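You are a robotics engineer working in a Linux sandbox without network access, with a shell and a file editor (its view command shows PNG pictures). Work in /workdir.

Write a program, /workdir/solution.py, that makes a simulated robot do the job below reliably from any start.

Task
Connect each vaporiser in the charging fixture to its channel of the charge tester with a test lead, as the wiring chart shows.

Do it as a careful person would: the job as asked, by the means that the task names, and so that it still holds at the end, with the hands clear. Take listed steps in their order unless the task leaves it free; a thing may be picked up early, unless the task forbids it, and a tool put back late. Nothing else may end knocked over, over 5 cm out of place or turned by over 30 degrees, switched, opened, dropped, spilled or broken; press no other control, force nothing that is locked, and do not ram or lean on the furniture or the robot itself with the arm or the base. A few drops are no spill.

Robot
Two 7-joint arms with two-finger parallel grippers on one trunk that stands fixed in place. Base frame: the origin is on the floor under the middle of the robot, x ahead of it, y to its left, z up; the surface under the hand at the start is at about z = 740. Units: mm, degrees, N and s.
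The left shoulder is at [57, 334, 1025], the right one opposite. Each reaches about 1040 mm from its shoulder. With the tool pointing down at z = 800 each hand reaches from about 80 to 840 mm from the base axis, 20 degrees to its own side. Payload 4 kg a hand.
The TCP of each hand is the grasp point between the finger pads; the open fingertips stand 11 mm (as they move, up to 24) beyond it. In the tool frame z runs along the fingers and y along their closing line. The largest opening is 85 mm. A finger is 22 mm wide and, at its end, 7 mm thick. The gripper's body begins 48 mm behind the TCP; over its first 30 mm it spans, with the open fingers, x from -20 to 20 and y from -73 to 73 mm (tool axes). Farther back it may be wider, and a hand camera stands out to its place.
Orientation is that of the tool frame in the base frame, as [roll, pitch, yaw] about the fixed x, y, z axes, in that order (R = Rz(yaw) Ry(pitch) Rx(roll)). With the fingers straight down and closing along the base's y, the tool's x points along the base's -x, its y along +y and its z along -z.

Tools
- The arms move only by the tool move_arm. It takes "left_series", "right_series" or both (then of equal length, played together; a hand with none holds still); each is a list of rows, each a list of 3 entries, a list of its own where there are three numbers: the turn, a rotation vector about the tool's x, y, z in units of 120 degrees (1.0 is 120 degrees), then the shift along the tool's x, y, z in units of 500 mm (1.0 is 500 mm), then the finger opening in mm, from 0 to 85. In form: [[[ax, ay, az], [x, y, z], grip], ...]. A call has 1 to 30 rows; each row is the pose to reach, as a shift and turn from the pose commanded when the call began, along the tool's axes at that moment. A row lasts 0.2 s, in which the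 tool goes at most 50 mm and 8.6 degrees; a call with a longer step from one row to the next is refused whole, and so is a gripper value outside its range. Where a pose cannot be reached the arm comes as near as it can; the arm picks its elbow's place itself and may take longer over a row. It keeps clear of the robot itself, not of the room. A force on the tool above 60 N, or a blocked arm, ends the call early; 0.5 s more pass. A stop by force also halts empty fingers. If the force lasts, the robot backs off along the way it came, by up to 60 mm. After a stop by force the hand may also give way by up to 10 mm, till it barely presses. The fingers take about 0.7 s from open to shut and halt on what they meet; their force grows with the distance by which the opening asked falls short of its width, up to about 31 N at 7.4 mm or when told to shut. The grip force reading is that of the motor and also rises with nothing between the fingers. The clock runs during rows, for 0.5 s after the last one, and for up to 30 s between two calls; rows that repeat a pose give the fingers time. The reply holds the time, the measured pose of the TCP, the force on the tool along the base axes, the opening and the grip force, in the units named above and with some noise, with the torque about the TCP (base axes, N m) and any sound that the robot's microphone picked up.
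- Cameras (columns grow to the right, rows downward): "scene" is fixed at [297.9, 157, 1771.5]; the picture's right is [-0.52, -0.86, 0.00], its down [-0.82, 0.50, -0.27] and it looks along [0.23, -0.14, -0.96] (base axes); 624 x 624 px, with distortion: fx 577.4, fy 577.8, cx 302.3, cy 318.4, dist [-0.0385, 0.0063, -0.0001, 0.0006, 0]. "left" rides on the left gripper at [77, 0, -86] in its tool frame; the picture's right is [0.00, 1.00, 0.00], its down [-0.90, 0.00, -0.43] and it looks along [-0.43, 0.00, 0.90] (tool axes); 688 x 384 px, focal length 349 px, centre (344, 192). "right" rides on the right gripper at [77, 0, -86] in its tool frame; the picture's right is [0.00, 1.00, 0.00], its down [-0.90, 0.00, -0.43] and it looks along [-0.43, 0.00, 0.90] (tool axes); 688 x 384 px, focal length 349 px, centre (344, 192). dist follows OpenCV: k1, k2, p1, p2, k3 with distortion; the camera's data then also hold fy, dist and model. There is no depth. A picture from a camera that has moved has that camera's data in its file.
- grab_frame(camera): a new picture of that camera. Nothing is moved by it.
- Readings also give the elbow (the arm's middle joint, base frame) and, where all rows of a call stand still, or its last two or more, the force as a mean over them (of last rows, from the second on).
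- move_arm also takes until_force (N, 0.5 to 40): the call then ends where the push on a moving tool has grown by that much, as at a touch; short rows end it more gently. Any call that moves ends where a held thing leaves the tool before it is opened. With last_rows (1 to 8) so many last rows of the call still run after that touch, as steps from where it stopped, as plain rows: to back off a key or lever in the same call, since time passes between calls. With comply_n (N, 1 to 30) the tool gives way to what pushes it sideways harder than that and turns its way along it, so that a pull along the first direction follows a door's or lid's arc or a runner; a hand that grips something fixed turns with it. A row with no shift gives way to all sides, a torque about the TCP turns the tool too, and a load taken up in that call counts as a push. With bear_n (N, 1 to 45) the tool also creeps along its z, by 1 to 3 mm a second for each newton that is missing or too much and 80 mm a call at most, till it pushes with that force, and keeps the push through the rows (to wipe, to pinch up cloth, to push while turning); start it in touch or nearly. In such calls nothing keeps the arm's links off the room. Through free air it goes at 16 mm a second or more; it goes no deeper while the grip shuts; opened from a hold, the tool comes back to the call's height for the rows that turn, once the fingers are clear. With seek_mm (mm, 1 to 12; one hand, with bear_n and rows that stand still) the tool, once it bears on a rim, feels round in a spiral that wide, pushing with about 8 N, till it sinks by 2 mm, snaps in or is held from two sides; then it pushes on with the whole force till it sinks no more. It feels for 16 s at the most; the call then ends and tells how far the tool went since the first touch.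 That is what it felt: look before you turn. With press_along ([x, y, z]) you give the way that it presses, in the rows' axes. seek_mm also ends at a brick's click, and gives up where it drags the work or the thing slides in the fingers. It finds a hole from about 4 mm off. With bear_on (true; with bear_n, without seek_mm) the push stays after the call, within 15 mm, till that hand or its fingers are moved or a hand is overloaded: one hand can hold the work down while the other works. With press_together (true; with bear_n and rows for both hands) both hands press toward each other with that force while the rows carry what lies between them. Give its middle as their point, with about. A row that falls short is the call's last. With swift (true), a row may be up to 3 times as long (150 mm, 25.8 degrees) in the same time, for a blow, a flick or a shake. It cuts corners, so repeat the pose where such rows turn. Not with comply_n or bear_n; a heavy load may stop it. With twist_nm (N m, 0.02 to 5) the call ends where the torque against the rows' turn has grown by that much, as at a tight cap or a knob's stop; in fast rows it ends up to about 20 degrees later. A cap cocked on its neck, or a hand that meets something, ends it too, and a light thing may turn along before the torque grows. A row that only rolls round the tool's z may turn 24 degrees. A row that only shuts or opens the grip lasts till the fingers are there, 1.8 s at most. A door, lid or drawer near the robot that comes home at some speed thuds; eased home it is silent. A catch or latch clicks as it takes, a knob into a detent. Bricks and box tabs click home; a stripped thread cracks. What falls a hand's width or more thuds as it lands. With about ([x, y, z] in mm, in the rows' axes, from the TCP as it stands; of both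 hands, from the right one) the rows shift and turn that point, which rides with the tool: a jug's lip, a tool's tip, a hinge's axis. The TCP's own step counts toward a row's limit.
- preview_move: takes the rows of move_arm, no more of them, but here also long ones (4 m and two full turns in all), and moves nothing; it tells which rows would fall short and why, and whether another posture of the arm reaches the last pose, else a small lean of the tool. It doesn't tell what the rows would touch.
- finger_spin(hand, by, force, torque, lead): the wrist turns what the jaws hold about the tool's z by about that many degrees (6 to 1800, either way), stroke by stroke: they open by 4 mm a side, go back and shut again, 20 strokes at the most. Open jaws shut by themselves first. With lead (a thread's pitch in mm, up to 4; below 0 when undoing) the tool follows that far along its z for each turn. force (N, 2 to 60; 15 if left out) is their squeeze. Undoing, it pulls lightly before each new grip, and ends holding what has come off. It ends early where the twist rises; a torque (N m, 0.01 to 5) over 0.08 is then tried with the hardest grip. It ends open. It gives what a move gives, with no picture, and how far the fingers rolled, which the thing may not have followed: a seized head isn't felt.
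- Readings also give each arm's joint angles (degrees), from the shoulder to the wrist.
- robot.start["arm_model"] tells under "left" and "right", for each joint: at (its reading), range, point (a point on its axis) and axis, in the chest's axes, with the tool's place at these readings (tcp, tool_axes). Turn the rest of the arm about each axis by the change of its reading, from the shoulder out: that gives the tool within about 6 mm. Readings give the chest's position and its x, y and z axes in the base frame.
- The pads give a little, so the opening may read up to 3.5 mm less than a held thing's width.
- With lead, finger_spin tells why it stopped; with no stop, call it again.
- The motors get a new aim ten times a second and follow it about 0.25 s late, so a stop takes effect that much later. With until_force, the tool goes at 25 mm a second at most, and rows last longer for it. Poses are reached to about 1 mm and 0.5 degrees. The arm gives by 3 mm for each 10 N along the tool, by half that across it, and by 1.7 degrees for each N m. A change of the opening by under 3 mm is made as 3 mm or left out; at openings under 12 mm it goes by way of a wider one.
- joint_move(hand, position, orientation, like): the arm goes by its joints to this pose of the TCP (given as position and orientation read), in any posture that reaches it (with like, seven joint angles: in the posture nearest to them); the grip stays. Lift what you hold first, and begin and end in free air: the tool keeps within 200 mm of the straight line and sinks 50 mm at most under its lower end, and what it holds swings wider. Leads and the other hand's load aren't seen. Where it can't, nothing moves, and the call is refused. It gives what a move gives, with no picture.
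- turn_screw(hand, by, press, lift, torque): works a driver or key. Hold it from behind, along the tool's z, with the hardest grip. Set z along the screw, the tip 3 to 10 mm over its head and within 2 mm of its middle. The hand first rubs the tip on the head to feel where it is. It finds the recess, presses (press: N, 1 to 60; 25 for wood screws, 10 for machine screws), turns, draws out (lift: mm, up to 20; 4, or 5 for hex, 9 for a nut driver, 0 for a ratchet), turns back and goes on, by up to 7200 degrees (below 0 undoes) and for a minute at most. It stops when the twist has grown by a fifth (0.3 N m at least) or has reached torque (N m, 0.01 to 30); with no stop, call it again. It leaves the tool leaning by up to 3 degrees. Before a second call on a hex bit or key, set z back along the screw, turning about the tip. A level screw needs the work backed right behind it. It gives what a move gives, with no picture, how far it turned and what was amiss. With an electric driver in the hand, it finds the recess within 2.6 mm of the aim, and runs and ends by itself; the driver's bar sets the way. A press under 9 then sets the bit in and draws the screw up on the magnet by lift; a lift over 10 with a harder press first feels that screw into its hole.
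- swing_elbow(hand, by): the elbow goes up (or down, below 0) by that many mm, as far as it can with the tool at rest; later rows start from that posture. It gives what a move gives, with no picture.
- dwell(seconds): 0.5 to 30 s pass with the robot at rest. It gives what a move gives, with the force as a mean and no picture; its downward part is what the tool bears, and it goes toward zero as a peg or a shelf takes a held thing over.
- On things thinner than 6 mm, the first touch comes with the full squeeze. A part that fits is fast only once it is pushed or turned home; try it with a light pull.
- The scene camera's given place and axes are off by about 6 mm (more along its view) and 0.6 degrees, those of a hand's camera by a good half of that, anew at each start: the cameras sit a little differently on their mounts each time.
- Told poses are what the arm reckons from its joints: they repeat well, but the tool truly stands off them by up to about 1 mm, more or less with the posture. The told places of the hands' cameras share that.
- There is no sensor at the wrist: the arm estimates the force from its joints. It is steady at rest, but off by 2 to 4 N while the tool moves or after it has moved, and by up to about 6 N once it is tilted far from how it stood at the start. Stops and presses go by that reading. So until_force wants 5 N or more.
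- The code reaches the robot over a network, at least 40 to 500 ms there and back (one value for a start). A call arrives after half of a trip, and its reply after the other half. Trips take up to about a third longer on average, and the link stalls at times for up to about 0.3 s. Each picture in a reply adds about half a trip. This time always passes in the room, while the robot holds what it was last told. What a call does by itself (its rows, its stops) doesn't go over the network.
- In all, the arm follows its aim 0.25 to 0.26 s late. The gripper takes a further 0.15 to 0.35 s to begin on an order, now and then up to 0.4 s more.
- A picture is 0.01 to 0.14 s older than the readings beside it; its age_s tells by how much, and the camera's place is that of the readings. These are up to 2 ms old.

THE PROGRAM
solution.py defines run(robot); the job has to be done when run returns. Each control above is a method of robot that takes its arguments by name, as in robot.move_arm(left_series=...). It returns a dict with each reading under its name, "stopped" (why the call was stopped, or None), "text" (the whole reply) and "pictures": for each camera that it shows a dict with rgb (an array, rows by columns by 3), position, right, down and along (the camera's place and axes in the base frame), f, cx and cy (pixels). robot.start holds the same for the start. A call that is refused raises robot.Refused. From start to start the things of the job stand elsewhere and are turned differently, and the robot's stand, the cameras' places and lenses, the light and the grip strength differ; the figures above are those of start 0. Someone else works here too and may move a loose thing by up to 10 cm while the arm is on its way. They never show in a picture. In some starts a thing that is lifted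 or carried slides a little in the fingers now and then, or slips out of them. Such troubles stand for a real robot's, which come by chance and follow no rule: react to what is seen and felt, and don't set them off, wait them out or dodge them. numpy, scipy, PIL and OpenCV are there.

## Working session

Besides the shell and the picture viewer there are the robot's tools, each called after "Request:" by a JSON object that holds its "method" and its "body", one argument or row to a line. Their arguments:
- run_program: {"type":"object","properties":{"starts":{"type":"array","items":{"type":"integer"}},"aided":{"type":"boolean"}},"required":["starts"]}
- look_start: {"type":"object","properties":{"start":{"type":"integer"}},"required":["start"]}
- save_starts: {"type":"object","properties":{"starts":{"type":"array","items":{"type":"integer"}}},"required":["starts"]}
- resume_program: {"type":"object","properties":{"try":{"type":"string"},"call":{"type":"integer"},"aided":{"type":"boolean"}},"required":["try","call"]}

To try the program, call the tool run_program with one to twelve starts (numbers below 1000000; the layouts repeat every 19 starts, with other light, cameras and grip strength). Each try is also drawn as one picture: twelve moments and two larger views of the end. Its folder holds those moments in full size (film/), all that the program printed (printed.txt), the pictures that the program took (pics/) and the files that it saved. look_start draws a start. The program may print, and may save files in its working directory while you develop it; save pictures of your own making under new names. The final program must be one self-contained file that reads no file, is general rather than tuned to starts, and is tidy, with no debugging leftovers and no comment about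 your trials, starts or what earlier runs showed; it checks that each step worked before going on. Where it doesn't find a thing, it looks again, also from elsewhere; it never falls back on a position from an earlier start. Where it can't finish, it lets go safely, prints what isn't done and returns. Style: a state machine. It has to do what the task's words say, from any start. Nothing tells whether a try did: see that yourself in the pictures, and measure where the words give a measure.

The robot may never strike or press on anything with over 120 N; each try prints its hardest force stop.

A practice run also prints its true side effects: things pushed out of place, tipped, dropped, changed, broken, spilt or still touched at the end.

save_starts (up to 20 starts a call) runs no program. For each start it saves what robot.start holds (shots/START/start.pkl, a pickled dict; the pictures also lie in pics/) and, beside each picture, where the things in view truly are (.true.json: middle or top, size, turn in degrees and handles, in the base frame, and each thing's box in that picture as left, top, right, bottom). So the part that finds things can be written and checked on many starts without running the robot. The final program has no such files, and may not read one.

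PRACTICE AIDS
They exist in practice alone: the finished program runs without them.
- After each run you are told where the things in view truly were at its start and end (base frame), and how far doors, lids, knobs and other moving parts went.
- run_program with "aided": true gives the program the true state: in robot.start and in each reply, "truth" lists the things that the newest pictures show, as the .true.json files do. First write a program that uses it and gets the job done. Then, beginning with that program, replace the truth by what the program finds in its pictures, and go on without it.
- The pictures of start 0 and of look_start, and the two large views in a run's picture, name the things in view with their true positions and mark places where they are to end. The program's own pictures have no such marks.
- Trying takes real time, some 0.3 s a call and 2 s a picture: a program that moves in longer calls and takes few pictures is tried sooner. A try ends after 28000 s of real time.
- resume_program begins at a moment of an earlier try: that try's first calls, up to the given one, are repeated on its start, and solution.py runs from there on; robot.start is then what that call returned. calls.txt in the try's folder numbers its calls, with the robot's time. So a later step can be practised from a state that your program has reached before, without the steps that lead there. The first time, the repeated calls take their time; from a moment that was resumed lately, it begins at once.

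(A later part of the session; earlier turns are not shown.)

```bash
cd /workdir; python3 -c "
import json,pickle
for s in [0,19,1,20,5,24,18,37,7,26]:
    d=pickle.load(open(f'shots/{s}/start.pkl','rb'))
    t=json.load(open(f'shots/{s}/pics/000_scene.true.json'))['things']
    print(s,d['left_position'],d['right_position'],d['pictures']['scene']['position'],d['pictures']['left']['f'],d['pictures']['right']['f'])
    for x in t:
        if x['name']=='small plug': print('    S',x['centre'],x['yaw'],x['tilt'],end='')
        elif x['name']=='large plug': print('  L',x['centre'],x['yaw'],x['tilt'])
        elif x['name']!='test lead': print('   ',x['name'],x['centre'],x.get('yaw'))
for s in range(38):
    d=pickle.load(open(f'shots/{s}/start.pkl','rb'))
    print(s,[(c,p['f'],p['cx'],p['cy'],p['rgb'].shape,p.get('dist')) for c,p in d['pictures'].items() if c!='scene'],d['pictures']['scene']['f'])
"
python3 -c "
from PIL import Image
W=Image.new('RGB',(416*5,416*4))
for i in range(19):
    W.paste(Image.open(f'shots/{19+i}/pics/000_scene.png').resize((416,416),Image.LANCZOS),((i%5)*416,(i//5)*416))
W.save(f'v/a.png')
"
```

```text
0 [405.5, 217.7, 1088.5] [441.6, -129.3, 1081.0] [ 297.9  157.  1771.5] 348.6 348.6
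    S [362.0, 185.0, 744.0] 5.0 90  L [435.0, -266.0, 744.0] -171.0 90
    S [403.0, 200.0, 744.0] 0.0 90  L [357.0, -256.0, 744.0] 174.0 90
    S [437.0, 214.0, 744.0] 4.0 90  L [473.0, -244.0, 744.0] -176.0 90
    S [504.0, 291.0, 744.0] 0.0 90  L [506.0, -169.0, 744.0] -180.0 90
    S [556.0, 227.0, 744.0] -5.0 90  L [519.0, -231.0, 744.0] 175.0 90
    pink vaporiser [592.0, -365.0, 795.0] -96.0
19 [476.3, 261.9, 1076.9] [492.2, -230.7, 1018.3] [ 184.4  -46.7 1750.3] 348.6 348.6
    S [362.0, 185.0, 744.0] 5.0 90  L [435.0, -266.0, 744.0] -171.0 90
    S [403.0, 200.0, 744.0] 0.0 90  L [357.0, -256.0, 744.0] 174.0 90
    S [437.0, 214.0, 744.0] 4.0 90  L [473.0, -244.0, 744.0] -176.0 90
    S [504.0, 291.0, 744.0] 0.0 90  L [506.0, -169.0, 744.0] -180.0 90
    S [556.0, 227.0, 744.0] -5.0 90  L [519.0, -231.0, 744.0] 175.0 90
    pink vaporiser [592.0, -365.0, 795.0] -96.0
1 [419.2, 189.4, 1097.7] [508.4, -192.2, 1026.8] [ 265.5  -32.  1793.5] 348.6 348.6
    S [273.0, 254.0, 744.0] -5.0 90  L [236.0, -204.0, 744.0] 175.0 90
    S [372.0, 191.0, 744.0] -5.0 90  L [310.0, -263.0, 744.0] 172.0 90
    S [324.0, 170.0, 744.0] -7.0 90  L [421.0, -272.0, 745.0] -166.0 89
    S [471.0, 269.0, 744.0] -12.0 90  L [346.0, -171.0, 745.0] 163.0 87
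    S [478.0, 175.0, 744.0] -14.0 90  L [369.0, -271.0, 744.0] 172.0 90
    pink vaporiser [492.0, -365.0, 795.0] -96.0
20 [511.2, 285.9, 1045.9] [442.6, -125.5, 1095.3] [ 223.6   77.  1784.4] 348.6 348.6
    S [273.0, 254.0, 744.0] -5.0 90  L [236.0, -204.0, 744.0] 175.0 90
    S [372.0, 191.0, 744.0] -5.0 90  L [310.0, -263.0, 744.0] 172.0 90
    S [324.0, 171.0, 744.0] -7.0 90  L [421.0, -271.0, 745.0] -166.0 89
    S [471.0, 270.0, 744.0] -12.0 90  L [346.0, -171.0, 745.0] 163.0 87
    S [478.0, 176.0, 744.0] -14.0 90  L [369.0, -271.0, 744.0] 172.0 90
    folded work shirt [515.0, 558.0, 769.0] -89.0
5 [453.9, 71.4, 1108.0] [460.2, -288.8, 1066.1] [  81.7 -143.  1729.1] 348.6 348.6
    S [336.0, 97.0, 745.0] -18.0 87  L [333.0, -352.0, 744.0] -177.0 90
    S [298.0, 194.0, 744.0] 1.0 90  L [307.0, -265.0, 744.0] -179.0 90
    S [328.0, 181.0, 744.0] 1.0 90  L [344.0, -275.0, 745.0] -177.0 87
    S [362.0, 204.0, 744.0] 2.0 90  L [374.0, -256.0, 744.0] -178.0 90
    S [474.0, 205.0, 744.0] -5.0 90  L [437.0, -253.0, 744.0] 175.0 90
    pink vaporiser [492.0, -465.0, 795.0] -96.0
24 [438.8, 138.3, 1110.1] [447.7, -307.5, 1113.5] [ 110.  -734.3 1396.3] 348.6 348.6
    S [336.0, 97.0, 745.0] -18.0 87  L [333.0, -352.0, 744.0] -177.0 90
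    S [298.0, 194.0, 744.0] 1.0 90  L [307.0, -265.0, 744.0] -179.0 90
    S [328.0, 181.0, 744.0] 1.0 90  L [344.0, -275.0, 745.0] -177.0 87
    S [362.0, 204.0, 744.0] 2.0 90  L [374.0, -256.0, 744.0] -178.0 90
    S [474.0, 205.0, 744.0] -5.0 90  L [437.0, -253.0, 744.0] 175.0 90
    pink vaporiser [492.0, -465.0, 795.0] -96.0
18 [492.6, 229.7, 1046.9] [508.8, -190.0, 1016.3] [ 356.4   88.8 1765.3] 348.6 348.6
    S [423.0, 259.0, 744.0] -1.0 90  L [417.0, -201.0, 744.0] 179.0 90
    S [667.0, 76.0, 794.0] -34.0 110  L [538.0, -348.0, 744.0] 173.0 90
    S [480.0, 164.0, 744.0] -3.0 90  L [454.0, -295.0, 744.0] 177.0 90
    S [551.0, 158.0, 744.0] 4.0 90  L [589.0, -295.0, 744.0] 179.0 90
    S [629.0, 258.0, 744.0] -2.0 90  L [606.0, -200.0, 744.0] 178.0 90
    pink vaporiser [642.0, -415.0, 795.0] -96.0
37 [509.7, 188.1, 1018.4] [416.6, -194.6, 1080.6] [ 297.8  -30.1 1765.6] 348.6 348.6
    S [422.0, 259.0, 744.0] -1.0 90  L [417.0, -200.0, 744.0] 179.0 90
    S [667.0, 76.0, 794.0] -33.0 110  L [538.0, -348.0, 744.0] 173.0 90
    S [480.0, 164.0, 744.0] -3.0 90  L [454.0, -295.0, 744.0] 177.0 90
    S [551.0, 158.0, 744.0] 4.0 90  L [589.0, -294.0, 744.0] 179.0 90
    S [629.0, 259.0, 744.0] -2.0 90  L [606.0, -200.0, 744.0] 178.0 90
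    folded work shirt [665.0, 508.0, 769.0] -89.0
7 [477.8, 258.9, 1049.5] [440.4, -130.8, 1079.1] [   8.1 -618.8 1081.8] 348.6 348.6
    S [520.0, 240.0, 744.0] -2.0 90  L [447.0, -211.0, 744.0] 170.0 90
    S [445.0, 217.0, 744.0] 16.0 90  L [562.0, -227.0, 744.0] -167.0 90
    S [646.0, 209.0, 746.0] -6.0 88  L [617.0, -249.0, 744.0] 177.0 90
    S [557.0, 316.0, 744.0] -5.0 90  L [517.0, -141.0, 745.0] 174.0 87
    S [632.0, 275.0, 744.0] 3.0 90  L [654.0, -183.0, 744.0] -177.0 90
    pink vaporiser [642.0, -315.0, 795.0] -96.0
26 [389.6, 244.0, 1118.5] [530.2, -117.9, 1024.2] [ 191.7 -622.4 1347.2] 348.6 348.6
    S [520.0, 240.0, 744.0] -2.0 90  L [447.0, -211.0, 744.0] 170.0 90
    S [445.0, 217.0, 744.0] 16.0 90  L [562.0, -227.0, 744.0] -167.0 90
    S [646.0, 209.0, 746.0] -6.0 88  L [617.0, -249.0, 744.0] 177.0 90
    S [557.0, 316.0, 744.0] -5.0 90  L [517.0, -141.0, 745.0] 174.0 87
    S [632.0, 275.0, 744.0] 3.0 90  L [654.0, -183.0, 744.0] -177.0 90
    pink vaporiser [642.0, -315.0, 795.0] -96.0
0 [('right', 348.6, 344.0, 192.0, (384, 688, 3), None), ('left', 348.6, 344.0, 192.0, (384, 688, 3), None)] 577.4
1 [('right', 348.6, 344.0, 192.0, (384, 688, 3), None), ('left', 348.6, 344.0, 192.0, (384, 688, 3), None)] 584.1
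2 [('right', 348.6, 344.0, 192.0, (384, 688, 3), None), ('left', 348.6, 344.0, 192.0, (384, 688, 3), None)] 643.7
3 [('right', 348.6, 344.0, 192.0, (384, 688, 3), None), ('left', 348.6, 344.0, 192.0, (384, 688, 3), None)] 583.2
4 [('right', 348.6, 344.0, 192.0, (384, 688, 3), None), ('left', 348.6, 344.0, 192.0, (384, 688, 3), None)] 591.8
5 [('right', 348.6, 344.0, 192.0, (384, 688, 3), None), ('left', 348.6, 344.0, 192.0, (384, 688, 3), None)] 642.8
6 [('right', 348.6, 344.0, 192.0, (384, 688, 3), None), ('left', 348.6, 344.0, 192.0, (384, 688, 3), None)] 820.3
7 [('right', 348.6, 344.0, 192.0, (384, 688, 3), None), ('left', 348.6, 344.0, 192.0, (384, 688, 3), None)] 808.6
8 [('right', 348.6, 344.0, 192.0, (384, 688, 3), None), ('left', 348.6, 344.0, 192.0, (384, 688, 3), None)] 588.8
9 [('right', 348.6, 344.0, 192.0, (384, 688, 3), None), ('left', 348.6, 344.0, 192.0, (384, 688, 3), None)] 783.2
10 [('right', 348.6, 344.0, 192.0, (384, 688, 3), None), ('left', 348.6, 344.0, 192.0, (384, 688, 3), None)] 745.5
11 [('right', 348.6, 344.0, 192.0, (384, 688, 3), None), ('left', 348.6, 344.0, 192.0, (384, 688, 3), None)] 607.8
12 [('right', 348.6, 344.0, 192.0, (384, 688, 3), None), ('left', 348.6, 344.0, 192.0, (384, 688, 3), None)] 570.1
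13 [('right', 348.6, 344.0, 192.0, (384, 688, 3), None), ('left', 348.6, 344.0, 192.0, (384, 688, 3), None)] 726.6
14 [('right', 348.6, 344.0, 192.0, (384, 688, 3), None), ('left', 348.6, 344.0, 192.0, (384, 688, 3), None)] 811.5
15 [('right', 348.6, 344.0, 192.0, (384, 688, 3), None), ('left', 348.6, 344.0, 192.0, (384, 688, 3), None)] 762.5
16 [('right', 348.6, 344.0, 192.0, (384, 688, 3), None), ('left', 348.6, 344.0, 192.0, (384, 688, 3), None)] 820.3
17 [('right', 348.6, 344.0, 192.0, (384, 688, 3), None), ('left', 348.6, 344.0, 192.0, (384, 688, 3), None)] 710.2
18 [('right', 348.6, 344.0, 192.0, (384, 688, 3), None), ('left', 348.6, 344.0, 192.0, (384, 688, 3), None)] 609.1
19 [('right', 348.6, 344.0, 192.0, (384, 688, 3), None), ('left', 348.6, 344.0, 192.0, (384, 688, 3), None)] 602.3
20 [('right', 348.6, 344.0, 192.0, (384, 688, 3), None), ('left', 348.6, 344.0, 192.0, (384, 688, 3), None)] 564.1
21 [('right', 348.6, 344.0, 192.0, (384, 688, 3), None), ('left', 348.6, 344.0, 192.0, (384, 688, 3), None)] 733.1
22 [('right', 348.6, 344.0, 192.0, (384, 688, 3), None), ('left', 348.6, 344.0, 192.0, (384, 688, 3), None)] 796.2
23 [('right', 348.6, 344.0, 192.0, (384, 688, 3), None), ('left', 348.6, 344.0, 192.0, (384, 688, 3), None)] 795.7
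24 [('right', 348.6, 344.0, 192.0, (384, 688, 3), None), ('left', 348.6, 344.0, 192.0, (384, 688, 3), None)] 799.0
25 [('right', 348.6, 344.0, 192.0, (384, 688, 3), None), ('left', 348.6, 344.0, 192.0, (384, 688, 3), None)] 536.7
26 [('right', 348.6, 344.0, 192.0, (384, 688, 3), None), ('left', 348.6, 344.0, 192.0, (384, 688, 3), None)] 736.6
27 [('right', 348.6, 344.0, 192.0, (384, 688, 3), None), ('left', 348.6, 344.0, 192.0, (384, 688, 3), None)] 560.5
28 [('right', 348.6, 344.0, 192.0, (384, 688, 3), None), ('left', 348.6, 344.0, 192.0, (384, 688, 3), None)] 613.0
29 [('right', 348.6, 344.0, 192.0, (384, 688, 3), None), ('left', 348.6, 344.0, 192.0, (384, 688, 3), None)] 820.3
30 [('right', 348.6, 344.0, 192.0, (384, 688, 3), None), ('left', 348.6, 344.0, 192.0, (384, 688, 3), None)] 603.0
31 [('right', 348.6, 344.0, 192.0, (384, 688, 3), None), ('left', 348.6, 344.0, 192.0, (384, 688, 3), None)] 582.1
32 [('right', 348.6, 344.0, 192.0, (384, 688, 3), None), ('left', 348.6, 344.0, 192.0, (384, 688, 3), None)] 595.0
33 [('right', 348.6, 344.0, 192.0, (384, 688, 3), None), ('left', 348.6, 344.0, 192.0, (384, 688, 3), None)] 588.8
34 [('right', 348.6, 344.0, 192.0, (384, 688, 3), None), ('left', 348.6, 344.0, 192.0, (384, 688, 3), None)] 730.7
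35 [('right', 348.6, 344.0, 192.0, (384, 688, 3), None), ('left', 348.6, 344.0, 192.0, (384, 688, 3), None)] 687.0
36 [('right', 348.6, 344.0, 192.0, (384, 688, 3), None), ('left', 348.6, 344.0, 192.0, (384, 688, 3), None)] 626.3
37 [('right', 348.6, 344.0, 192.0, (384, 688, 3), None), ('left', 348.6, 344.0, 192.0, (384, 688, 3), None)] 629.7
```

View /workdir/v/a.png

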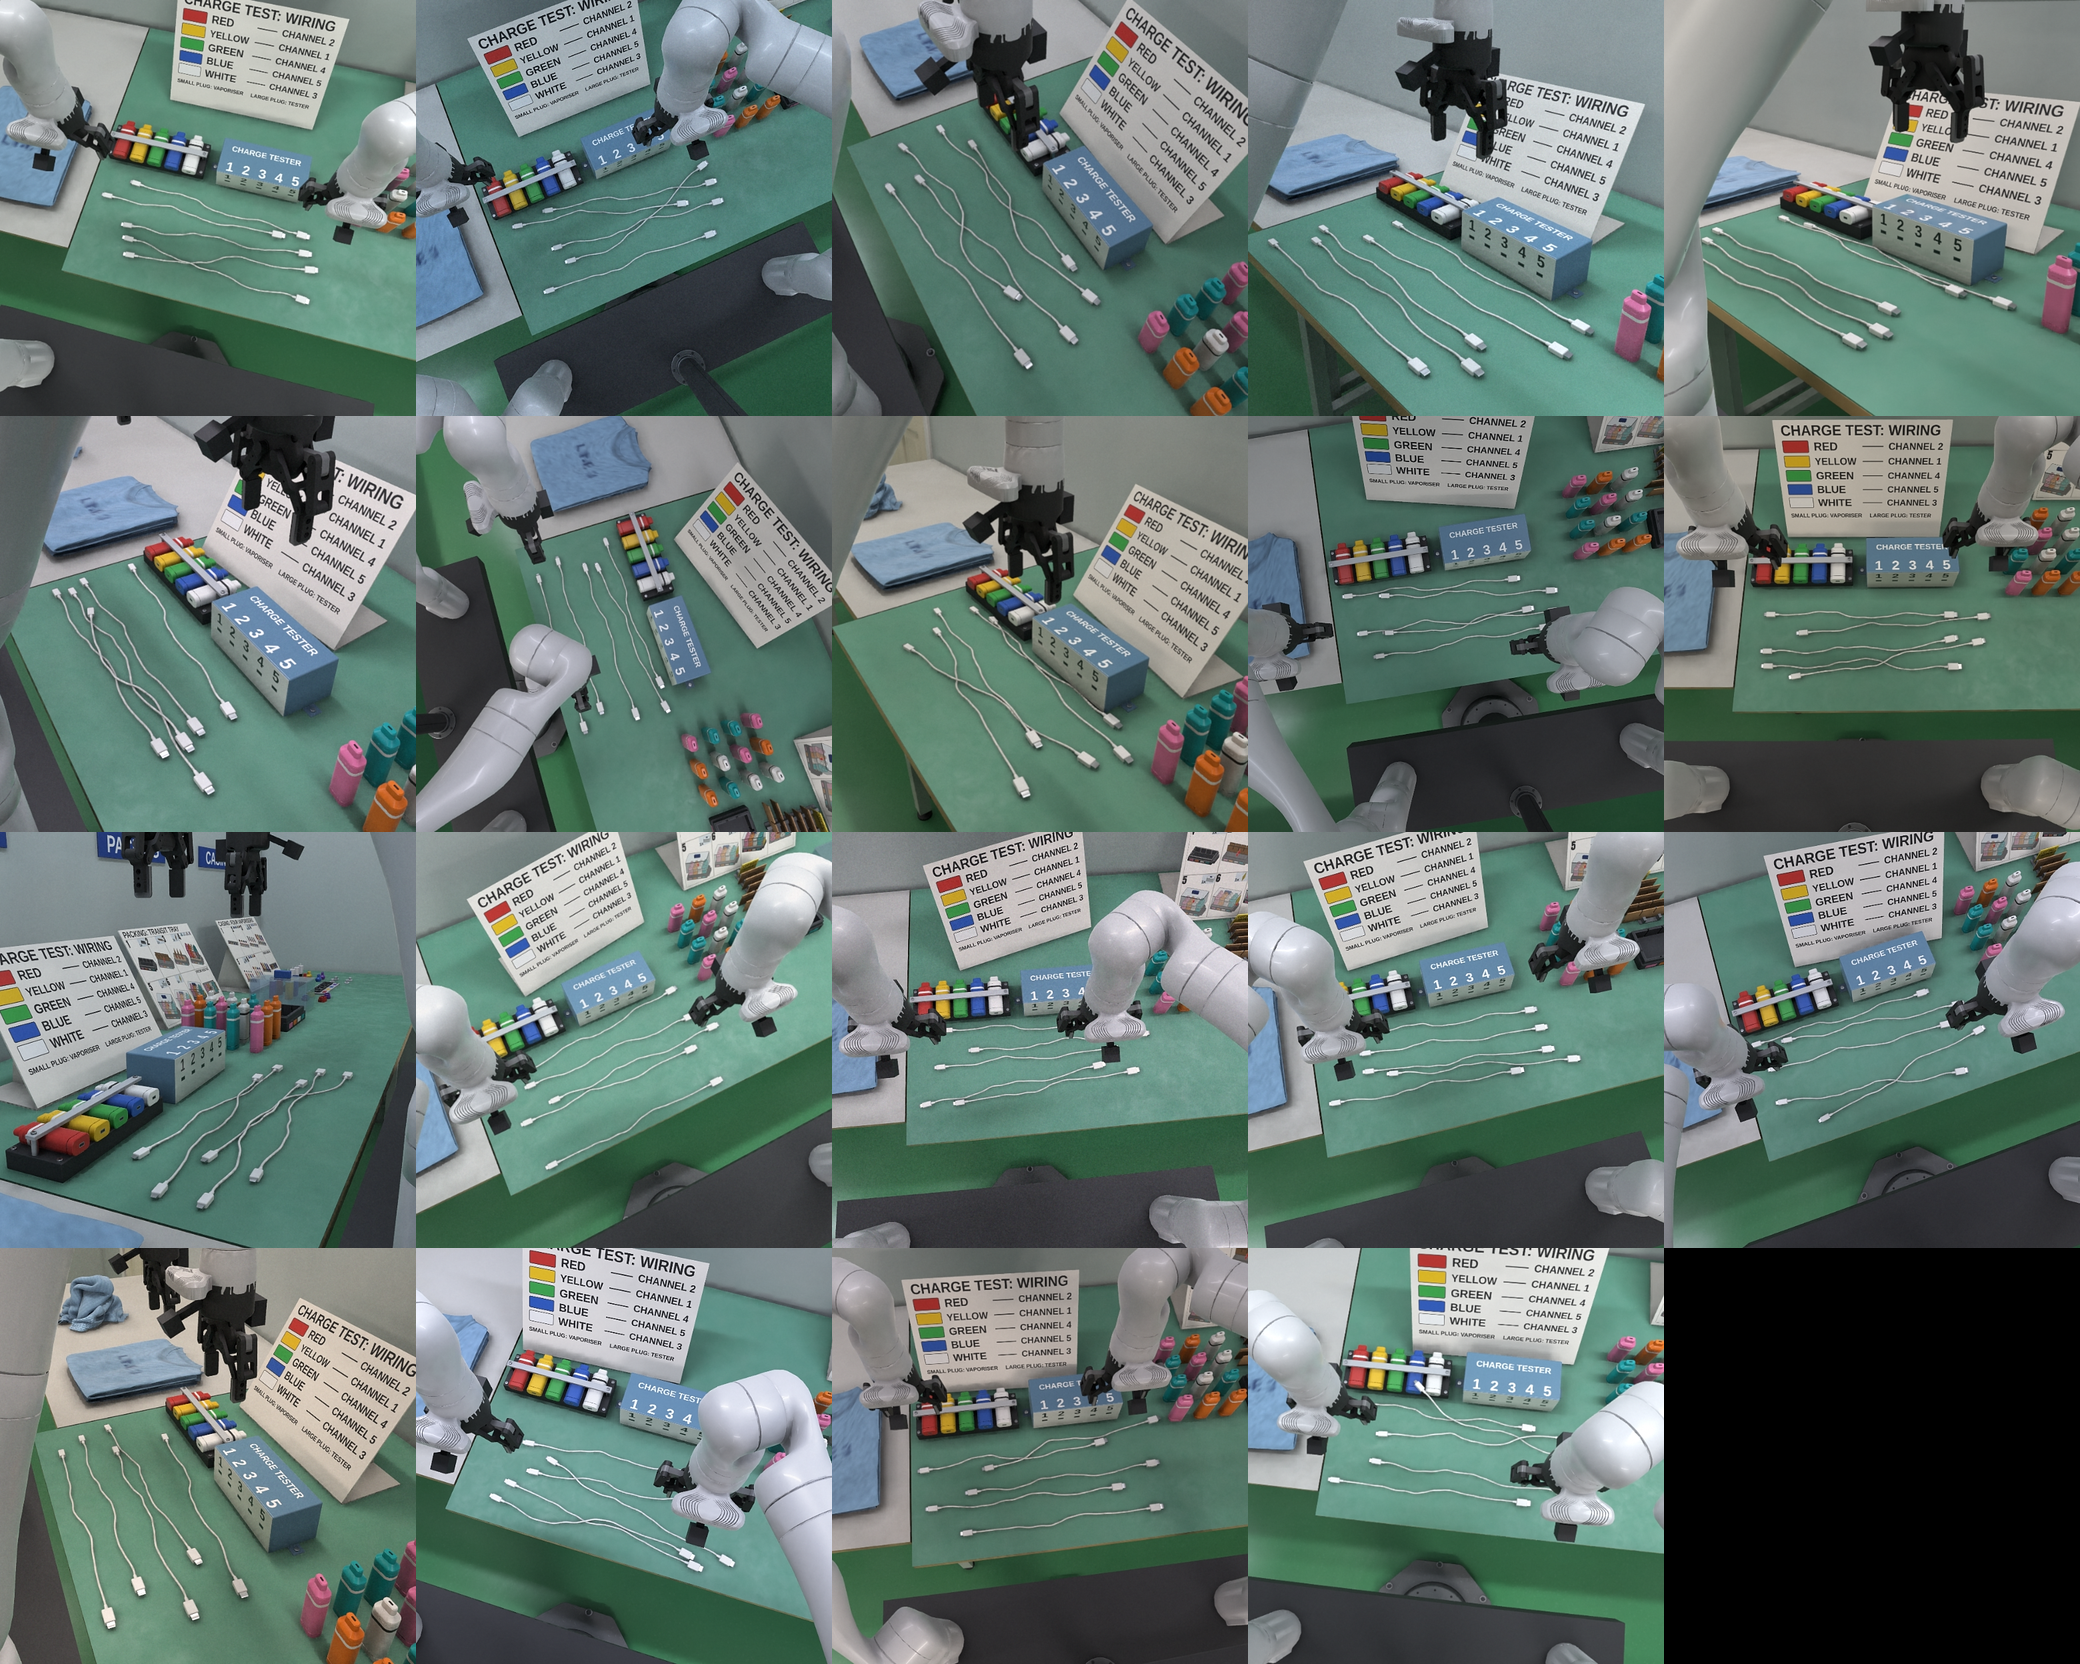

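```bash
mkdir -p /workdir/dev && cd /workdir && cat > dev/base.py <<'EOF'
import math, time, pickle
import numpy as np
import cv2
from scipy.spatial.transform import Rotation as Rot

def rpy(o):
    return Rot.from_euler('xyz', o, degrees=True).as_matrix()

def tool_rot(yaw=0.0, tilt=0.0, roll=0.0):
    """yaw: heading of camera view; tilt: fingers lean forward."""
    return (Rot.from_euler('z', yaw, degrees=True) * Rot.from_euler('x', roll, degrees=True) * Rot.from_euler('y', -tilt, degrees=True)).as_matrix() @ np.diag([-1., 1., -1.])

class Bot:
    def __init__(s, robot):
        s.r = robot; s.last = robot.start; s.grip = {'left': 85., 'right': 85.}; s.log = []
    def pose(s, h):
        return np.array(s.last[h + '_position'], float), rpy(s.last[h + '_orientation'])
    def rows(s, h, p, R, n, g=None):
        p0, R0 = s.pose(h)
        d = R0.T @ (np.array(p, float) - p0); w = Rot.from_matrix(R0.T @ R).as_rotvec(degrees=True)
        g = s.grip[h] if g is None else g
        return [[list(w * k / n / 120), list(d * k / n / 500), float(g)] for k in range(1, n + 1)]
    def steps(s, h, p, R, step=45., turn=8.):
        p0, R0 = s.pose(h)
        return max(1, math.ceil(np.linalg.norm(np.array(p) - p0) / step), math.ceil(np.degrees(Rot.from_matrix(R0.T @ R).magnitude()) / turn))
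    def go(s, step=45., hold=0, opts={}, **t):
        n = max(s.steps(h, v[0], v[1], step) for h, v in t.items())
        kw = {}
        for h, v in t.items():
            if len(v) > 2: s.grip[h] = v[2]
            r = s.rows(h, v[0], v[1], min(n, 30))
            kw[h + '_series'] = r + [r[-1]] * hold
        t0 = time.time()
        s.last = s.r.move_arm(**kw, **opts)
        print('move', n, round(time.time() - t0, 2), list(s.last.get('pictures', {})), s.last['stopped'], s.last['clock'])
        for h, v in t.items():
            p, R = s.pose(h)
            print('   ', h, p, np.round(p - v[0], 2), np.round(Rot.from_matrix(R @ v[1].T).as_rotvec(degrees=True), 2), s.last[h + '_wrist_force'], s.last[h + '_gripper_width'], s.last[h + '_grasp_force'], s.last[h + '_joint angles'])
        return s.last
    def shot(s, cam, tag=''):
        t0 = time.time()
        r = s.r.grab_frame(camera=cam)
        s.log.append(dict(tag=tag, cam=cam, pic=r['pictures'][cam], state={k: v for k, v in s.last.items() if k != 'pictures'}, truth=r.get('truth')))
        print('shot', len(s.log) - 1, cam, tag, round(time.time() - t0, 2))
        return r
    def save(s):
        pickle.dump(s.log, open('log.pkl', 'wb'))
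EOF
cat dev/base.py > solution.py; cat >> solution.py <<'EOF'

def run(robot):
    b = Bot(robot)
    r = b.go(left=([560, 200, 900], tool_rot(0, 0)), right=([560, -150, 900], tool_rot(0, 0)))
    print(r['text']); print(r.keys())
    r = b.shot('left'); print(r['text']); print(r.keys())
    b.shot('right')
    b.go(left=([580, 160, 800], tool_rot(0, 30)), right=([580, -100, 800], tool_rot(0, 30)))
    b.shot('left'); b.shot('right'); b.shot('scene')
    b.go(left=([590, 160, 785], tool_rot(0, 45)), right=([590, -100, 785], tool_rot(0, 45)))
    b.shot('left'); b.shot('right')
    b.go(left=([450, 220, 850], tool_rot(0, 0)), right=([450, -230, 850], tool_rot(0, 0)))
    b.shot('left'); b.shot('right')
    b.go(left=([437, 214, 780], tool_rot(90, 0)), right=([435, -266, 780], tool_rot(-90, 0)))
    b.shot('left'); b.shot('right')
    b.go(left=([437, 214, 850], tool_rot(0, 0)), right=([435, -266, 850], tool_rot(0, 0)))
    b.go(left=([437, 200, 790], tool_rot(-90, 30)), right=([435, -250, 790], tool_rot(90, 30)))
    b.shot('left'); b.shot('right'); b.shot('scene')
    b.go(left=([437, 214, 950], tool_rot(0, 0)), right=([435, -266, 950], tool_rot(0, 0)))
    b.save()
EOF
```

```text
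(no output)
```

Request:
{"method": "run_program", "body": {
  "starts": [0],
  "aided": true
}}

```text
start 0: the program ran to its end; ended at 26 s after 22 calls; force stops 0; side effects: none; picture: runs/003_start0/film.png
truly, at the start (base frame, mm): test lead middle [401.0, -39.0, 742.0]; small plug middle [362.0, 185.0, 744.0], turned 5.0 degrees; large plug middle [435.0, -266.0, 744.0], turned -171.0 degrees; test lead middle [374.0, -27.0, 743.0]; small plug middle [403.0, 200.0, 744.0], turned 0.0 degrees; large plug middle [357.0, -256.0, 744.0], turned 174.0 degrees; test lead middle [454.0, -14.0, 742.0]; small plug middle [437.0, 214.0, 744.0], turned 4.0 degrees; large plug middle [473.0, -244.0, 744.0], turned -176.0 degrees; test lead middle [505.0, 62.0, 742.0]; small plug middle [504.0, 291.0, 744.0], turned 0.0 degrees; large plug middle [506.0, -169.0, 744.0], turned -180.0 degrees; test lead middle [538.0, -1.0, 742.0]; small plug middle [556.0, 227.0, 744.0], turned -5.0 degrees; large plug middle [519.0, -231.0, 744.0], turned 175.0 degrees; pink vaporiser middle [592.0, -365.0, 795.0], turned -96.0 degrees
truly, at the end (base frame, mm): test lead middle [401.0, -39.0, 742.0]; small plug middle [362.0, 185.0, 744.0], turned 5.0 degrees; large plug middle [435.0, -266.0, 744.0], turned -171.0 degrees; test lead middle [374.0, -27.0, 743.0]; small plug middle [403.0, 200.0, 744.0], turned 0.0 degrees; large plug middle [357.0, -256.0, 744.0], turned 174.0 degrees; test lead middle [454.0, -14.0, 742.0]; small plug middle [437.0, 214.0, 744.0], turned 4.0 degrees; large plug middle [473.0, -244.0, 744.0], turned -176.0 degrees; test lead middle [505.0, 62.0, 742.0]; small plug middle [504.0, 291.0, 744.0], turned 0.0 degrees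; large plug middle [506.0, -169.0, 744.0], turned -180.0 degrees; test lead middle [538.0, -1.0, 742.0]; small plug middle [556.0, 227.0, 744.0], turned -5.0 degrees; large plug middle [519.0, -231.0, 744.0], turned 175.0 degrees; pink vaporiser middle [592.0, -365.0, 795.0], turned -96.0 degrees
'chest position', 'chest axes', 'truth', 'pictures'])
shot 0 left  0.69
taken
dict_keys(['stopped', 'text', 'taken', 'truth', 'pictures'])
shot 1 right  0.51
move 4 1.32 [] None 4.6
    left [580.3 159.8 800.7] [ 0.3 -0.2  0.7] [ 0.17 -0.3  -0.1 ] [-0.5, 1.2, 0.7] 85.1 0.1 [-3.0, 48.0, -41.9, 114.0, 100.5, 40.2, 69.0]
    right [ 580.8 -100.7  801.2] [ 0.8 -0.7  1.2] [-0.09 -0.1   0.25] [3.4, -2.1, 0.8] 85.1 0.1 [43.8, 41.7, 17.4, 109.8, 47.7, 6.1, 100.4]
shot 2 left  0.66
shot 3 right  0.54
shot 4 scene  0.95
move 2 1.08 [] None 7.2
    left [589.5 160.4 785.5] [-0.5  0.4  0.5] [-0.14  0.3   0.06] [-0.5, -0.5, -0.4] 85.1 0.1 [-0.5, 56.5, -41.7, 123.3, 131.3, 59.4, 40.1]
    right [589.2 -99.1 784.8] [-0.8  0.9 -0.2] [-0.07  0.1  -0.17] [3.2, -2.1, 1.2] 85.1 0.0 [73.7, 62.6, 56.7, 119.6, 33.6, -24.4, 91.4]
shot 5 left  0.49
shot 6 right  0.48
move 6 1.6 [] None 10.5
    left [449.9 219.8 849.2] [-0.1 -0.2 -0.8] [-0.1 -0.2  0.2] [-0.5, 0.8, -0.2] 85.1 0.1 [-24.2, 45.8, -63.7, 109.5, 49.5, 57.6, 117.5]
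    right [ 450.3 -230.7  849.1] [ 0.3 -0.7 -0.9] [-0.  -0.   0.4] [1.3, 0.3, 0.9] 85.1 0.0 [-7.4, 31.8, -30.3, 110.4, 22.6, 43.7, 144.6]
shot 7 left  0.64
shot 8 right  0.43
move 12 1.86 [] None 14.2
    left [436.8 213.7 779.2] [-0.2 -0.3 -0.8] [ 0.   0.2 -0.1] [1.8, 0.2, 0.1] 85.1 0.0 [-6.4, 41.4, -33.8, 115.0, 39.1, 35.5, 36.2]
    right [ 435.  -265.6  779.9] [ 0.   0.4 -0.1] [ 0.   0.1 -0.4] [-0.2, -2.2, 2.1] 85.1 0.0 [7.1, 34.9, -3.3, 118.5, 4.1, 26.8, 76.1]
shot 9 left  0.45
shot 10 right  0.44
move 12 1.82 [] None 17.9
    left [437.4 214.3 851.2] [0.4 0.3 1.2] [-0.1 -0.1 -0.2] [1.4, -0.9, -1.0] 85.1 0.0 [-23.8, 44.7, -64.0, 111.2, 48.9, 56.8, 116.5]
    right [ 435.2 -266.8  849.9] [ 0.2 -0.8 -0.1] [ 0.2 -0.4  0.1] [-0.8, -2.0, 0.1] 85.1 0.0 [-14.7, 29.9, -33.0, 114.8, 24.1, 41.5, 147.0]
move 12 3.27 [] None 22.1
    left [437.2 203.1 799.3] [0.2 3.1 9.3] [ 3.81  3.77 14.61] [-0.9, -0.4, -1.2] 85.1 0.0 [-39.9, 105.4, -115.2, 121.6, 89.0, 93.4, 176.0]
    right [ 434.5 -253.6  803.7] [-0.5 -3.6 13.7] [ -5.57   5.5  -20.2 ] [1.0, -3.3, 0.3] 85.1 0.0 [-46.5, 103.9, -115.5, 122.1, 85.9, 95.0, 175.1]
shot 11 left  0.62
shot 12 right  0.53
shot 13 scene  0.76
move 10 1.84 [] None 25.8
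    left [437.  212.4 950.6] [ 0.  -1.6  0.6] [0.3 0.  0.1] [0.8, -0.1, -1.8] 85.1 0.0 [-27.6, 65.0, -105.7, 102.6, 62.0, 98.8, 99.4]
    right [ 435.2 -266.1  950.3] [ 0.2 -0.1  0.3] [ 0.1 -0.1  0. ] [0.4, -1.6, -0.4] 85.1 0.0 [-36.3, 65.5, -107.7, 105.3, 61.5, 98.9, 104.8]
```

```bash
cd /workdir; ls -R runs/003_start0 | head -70; head -c 2500 runs/003_start0/printed.txt; cat runs/003_start0/calls.txt | head -20
cat > dev/mont.py <<'EOF'
import sys,pickle,numpy as np,cv2
def mont(ims,cols,out='/workdir/v/a.png',scale=1):
    ims=[cv2.resize(i,None,fx=scale,fy=scale,interpolation=cv2.INTER_CUBIC if scale>1 else cv2.INTER_AREA) if scale!=1 else i for i in ims]
    ims=[np.dstack([i]*3) if i.ndim==2 else i for i in ims]
    h=max(i.shape[0] for i in ims);w=max(i.shape[1] for i in ims)
    rows=-(-len(ims)//cols)
    W=np.zeros((h*rows,w*cols,3),np.uint8)
    for k,i in enumerate(ims):
        W[(k//cols)*h:(k//cols)*h+i.shape[0],(k%cols)*w:(k%cols)*w+i.shape[1]]=i
    cv2.imwrite(out,W[...,::-1])
if __name__=='__main__':
    L=pickle.load(open(sys.argv[1]+'/log.pkl','rb'))
    idx=eval(sys.argv[2]); cols=int(sys.argv[3]); sc=float(sys.argv[4]) if len(sys.argv)>4 else 1
    ims=[]
    for i in idx:
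        im=L[i]['pic']['rgb']
        im=np.ascontiguousarray(im[::-1,::-1] if L[i]['cam']!='scene' else im)
        cv2.putText(im,f"{i} {L[i]['cam']} {L[i]['tag']}",(3,im.shape[0]-6),0,0.45,(255,255,0),1)
        ims.append(im)
    mont(ims,cols,scale=sc)
EOF
python3 dev/mont.py runs/003_start0 "[2,3,5,6]" 2 1.45
```

```text
runs/003_start0:
calls.txt
film
film.png
log.pkl
pics
printed.txt
solution.py

runs/003_start0/film:
00_0s.png
01_5s.png
02_5s.png
03_5s.png
04_5s.png
05_10s.png
06_10s.png
07_18s.png
08_18s.png
09_23s.png
10_23s.png
11_26s.png

runs/003_start0/pics:
000_left.json
000_left.png
000_right.json
000_right.png
000_scene.json
000_scene.png
002_left.json
002_left.png
003_right.json
003_right.png
005_left.json
005_left.png
006_right.json
006_right.png
008_scene.json
008_scene.png
010_left.json
010_left.png
011_right.json
011_right.png
014_left.json
014_left.png
015_right.json
015_right.png
017_left.json
017_left.png
018_right.json
018_right.png
022_left.json
022_left.png
023_right.json
023_right.png
024_scene.json
024_scene.png
move 6 1.22 [] None 2.0
    left [560.2 200.3 899.4] [ 0.2  0.3 -0.6] [0.  0.1 0. ] [0.7, 0.9, -0.4] 85.1 0.3 [-17.3, 51.5, -63.1, 83.0, 46.4, 74.0, 130.2]
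    right [ 559.7 -150.1  899.3] [-0.3 -0.1 -0.7] [ 0.1  0.2 -0.2] [0.9, -1.2, 2.0] 85.1 0.1 [5.6, 40.1, -24.7, 80.4, 17.4, 63.4, 146.8]
clock: 2.0
left_position: [560.2, 200.3, 899.4]
left_orientation: [180.0, -0.1, -180.0]
left_wrist_force: [0.7, 0.9, -0.4]
left_torque: [-0.2, 0.12, 0.02]
left_gripper_width: 85.1
left_grasp_force: 0.3
left_joint angles: [-17.3, 51.5, -63.1, 83.0, 46.4, 74.0, 130.2]
left_elbow: [367.8, 434.9, 1291.1]
right_position: [559.7, -150.1, 899.3]
right_orientation: [179.9, -0.2, 179.8]
right_wrist_force: [0.9, -1.2, 2.0]
right_torque: [0.14, 0.03, -0.06]
right_gripper_width: 85.1
right_grasp_force: 0.1
right_joint angles: [5.6, 40.1, -24.7, 80.4, 17.4, 63.4, 146.8]
right_elbow: [328.0, -310.1, 1348.0]
left joints allow a turn about the tool's z of: [60.0, -360.0]
right joints allow a turn about the tool's z of: [360.0, -60.0]
chest position: [0.1, -0.0, 1024.7]
chest axes: [[1.0, 0.0, 0.0], [0.0, 1.0, 0.0], [0.0, 0.0, 1.0]]
dict_keys(['stopped', 'text', 'clock', 'left_position', 'left_orientation', 'left_wrist_force', 'left_torque', 'left_gripper_width', 'left_grasp_force', 'left_joint angles', 'left_elbow', 'right_position', 'right_orientation', 'right_wrist_force', 'right_torque', 'right_gripper_width', 'right_grasp_force', 'right_joint angles', 'right_elbow', "left joints allow a turn about the tool's z of", "right joints allow a turn about the tool's z of", 'chest position', 'chest axes', 'truth', 'pictures'])
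shot 0 left  0.69
taken
dict_keys(['stopped', 'text', 'taken', 'truth', 'pictures'])
shot 1 right  0.51
move 4 1.32 [] None 4.6
    left [580.3 159.8 800.7] [ 0.3 -0.2  0.7] [ 0.17 -0.3  -0.1 ] [-0.5, 1.2, 0.7] 85.1 0.1 [-3.0, 48.0, -41.9, 114.0, 100.5, 40.2, 69.0]
    right [ 580.8 -100.7  801.2] [ 0.8 -0.7  1.2] [-0.09 -0.1   0.25] [3.4, -2.1, 0.8] 85.1 0.1 [43.8, 41.7, 17.4, 109.8, 47.7, 6.1, 100.4]
shot 2 left  0.66
shot 3 right  0.54
shot 4 scene  0.95
move 2 1.08 [] None 7.2
    left [589.5 160.4 785.5] [-0.5  0.4  0.5] [-0.14  0.3   0.06] [-0.5, -0.5, -0.4] 85.1 0.1 [-0.5, 56.5, -41.7, 123.3, 131.3, 59.4, 40.1]
    right [589.2 -99.1 784.8] [-0.8  0.9 -0.2] [-0.07  0.1  -0.17] [3.2, -2.1, 1.2] 85.1 0.0 [73.7, 62.6, 56.7, 119.6, 33.6, -24.4, 91.4]
shot 5 left  0.49
shot 6 right  0.48
move 6 1.6 [] None 10.5
    left [449.9 219.8 849.2] [-0.1 -0.2 -0.8] [-0.1 -01 2.0 s move_arm
2 2.2 s grab_frame
3 2.5 s grab_frame
4 4.6 s move_arm
5 4.8 s grab_frame
6 5.2 s grab_frame
7 5.5 s grab_frame
8 7.2 s move_arm
9 7.3 s grab_frame
10 7.7 s grab_frame
11 10.5 s move_arm
12 10.7 s grab_frame
13 11.0 s grab_frame
14 14.2 s move_arm
15 14.4 s grab_frame
16 14.7 s grab_frame
17 17.9 s move_arm
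18 22.1 s move_arm
19 22.4 s grab_frame
20 22.7 s grab_frame
```

View /workdir/v/a.png

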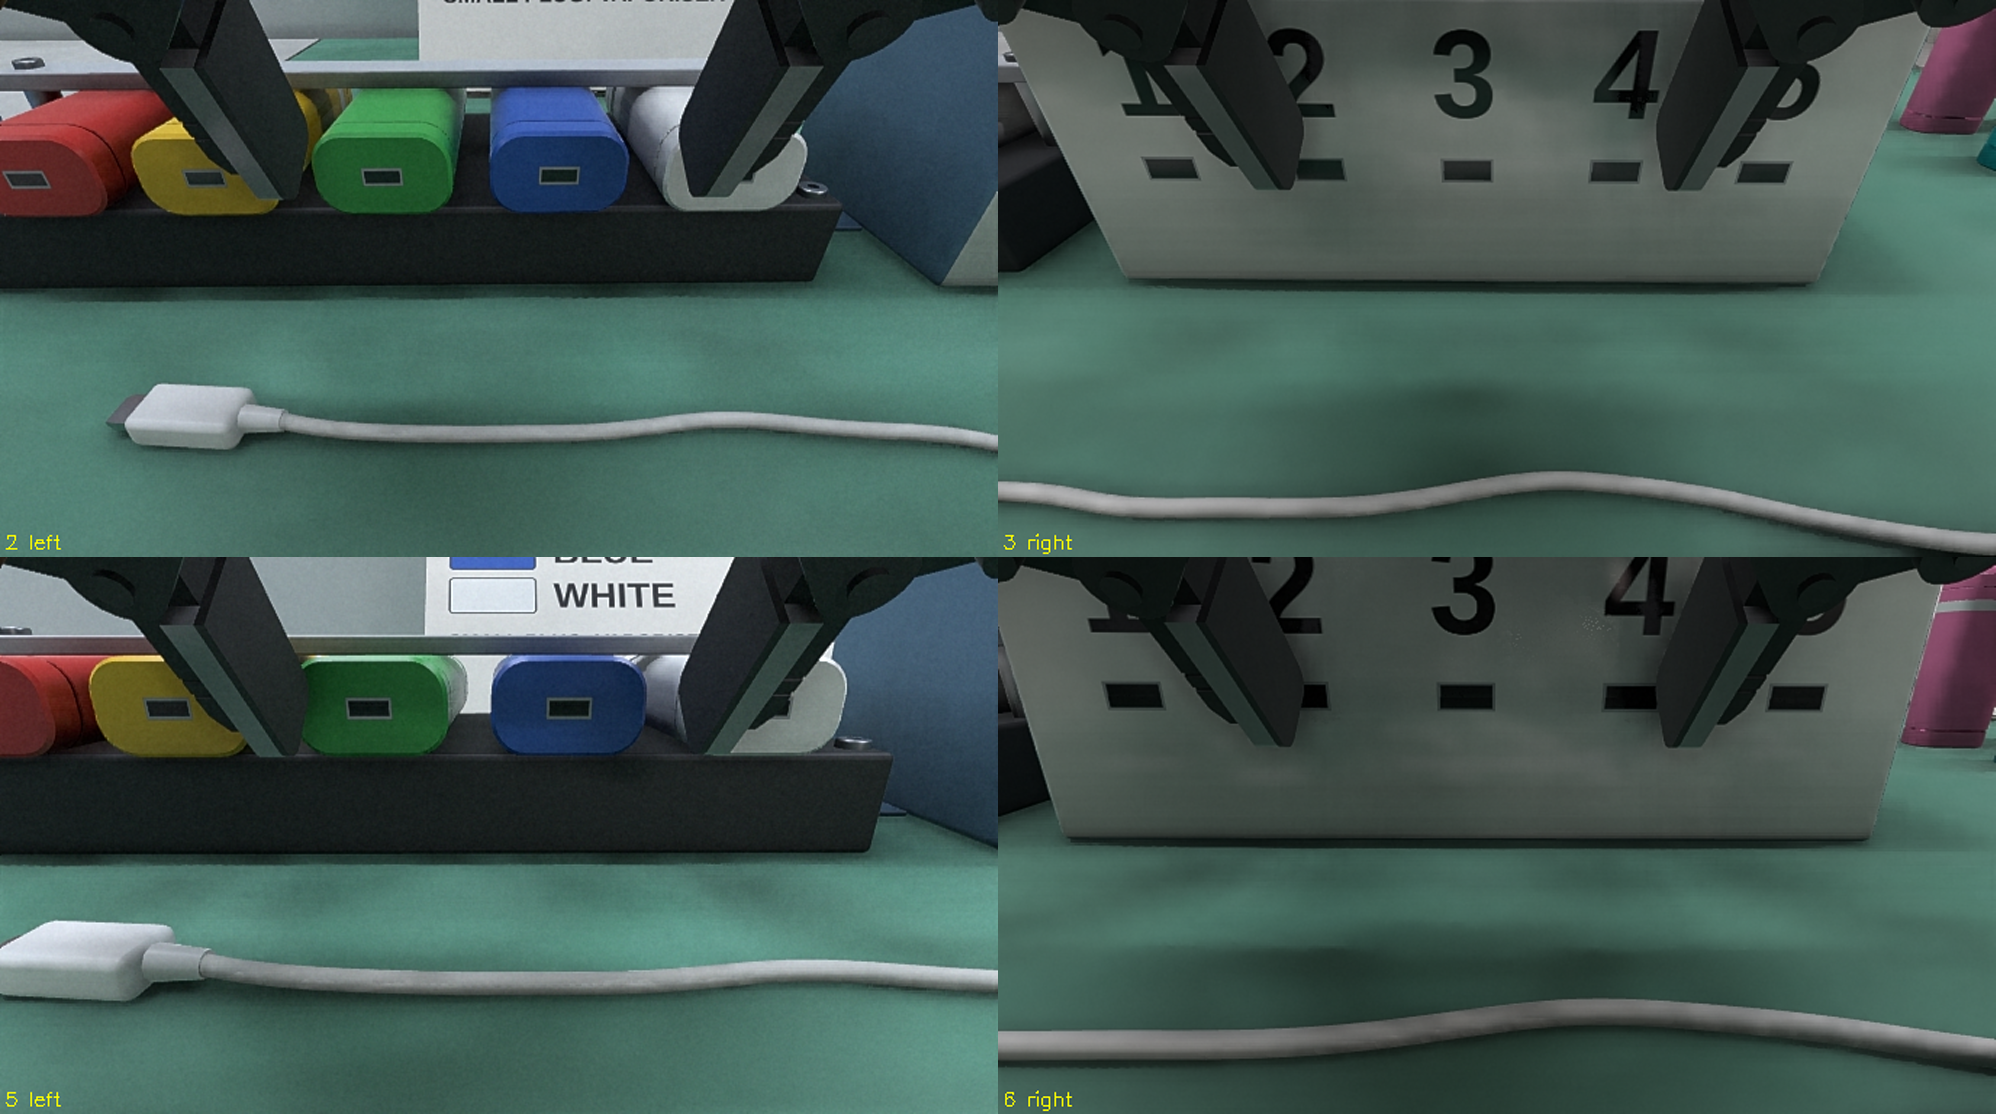

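```bash
cd /workdir; python3 dev/mont.py runs/003_start0 "[7,8,9,10,11,12]" 2 1.4; cp v/a.png v/b.png;  python3 dev/mont.py runs/003_start0 "[0,1,4,13]" 2 1.3
```

```text
(no output)
```

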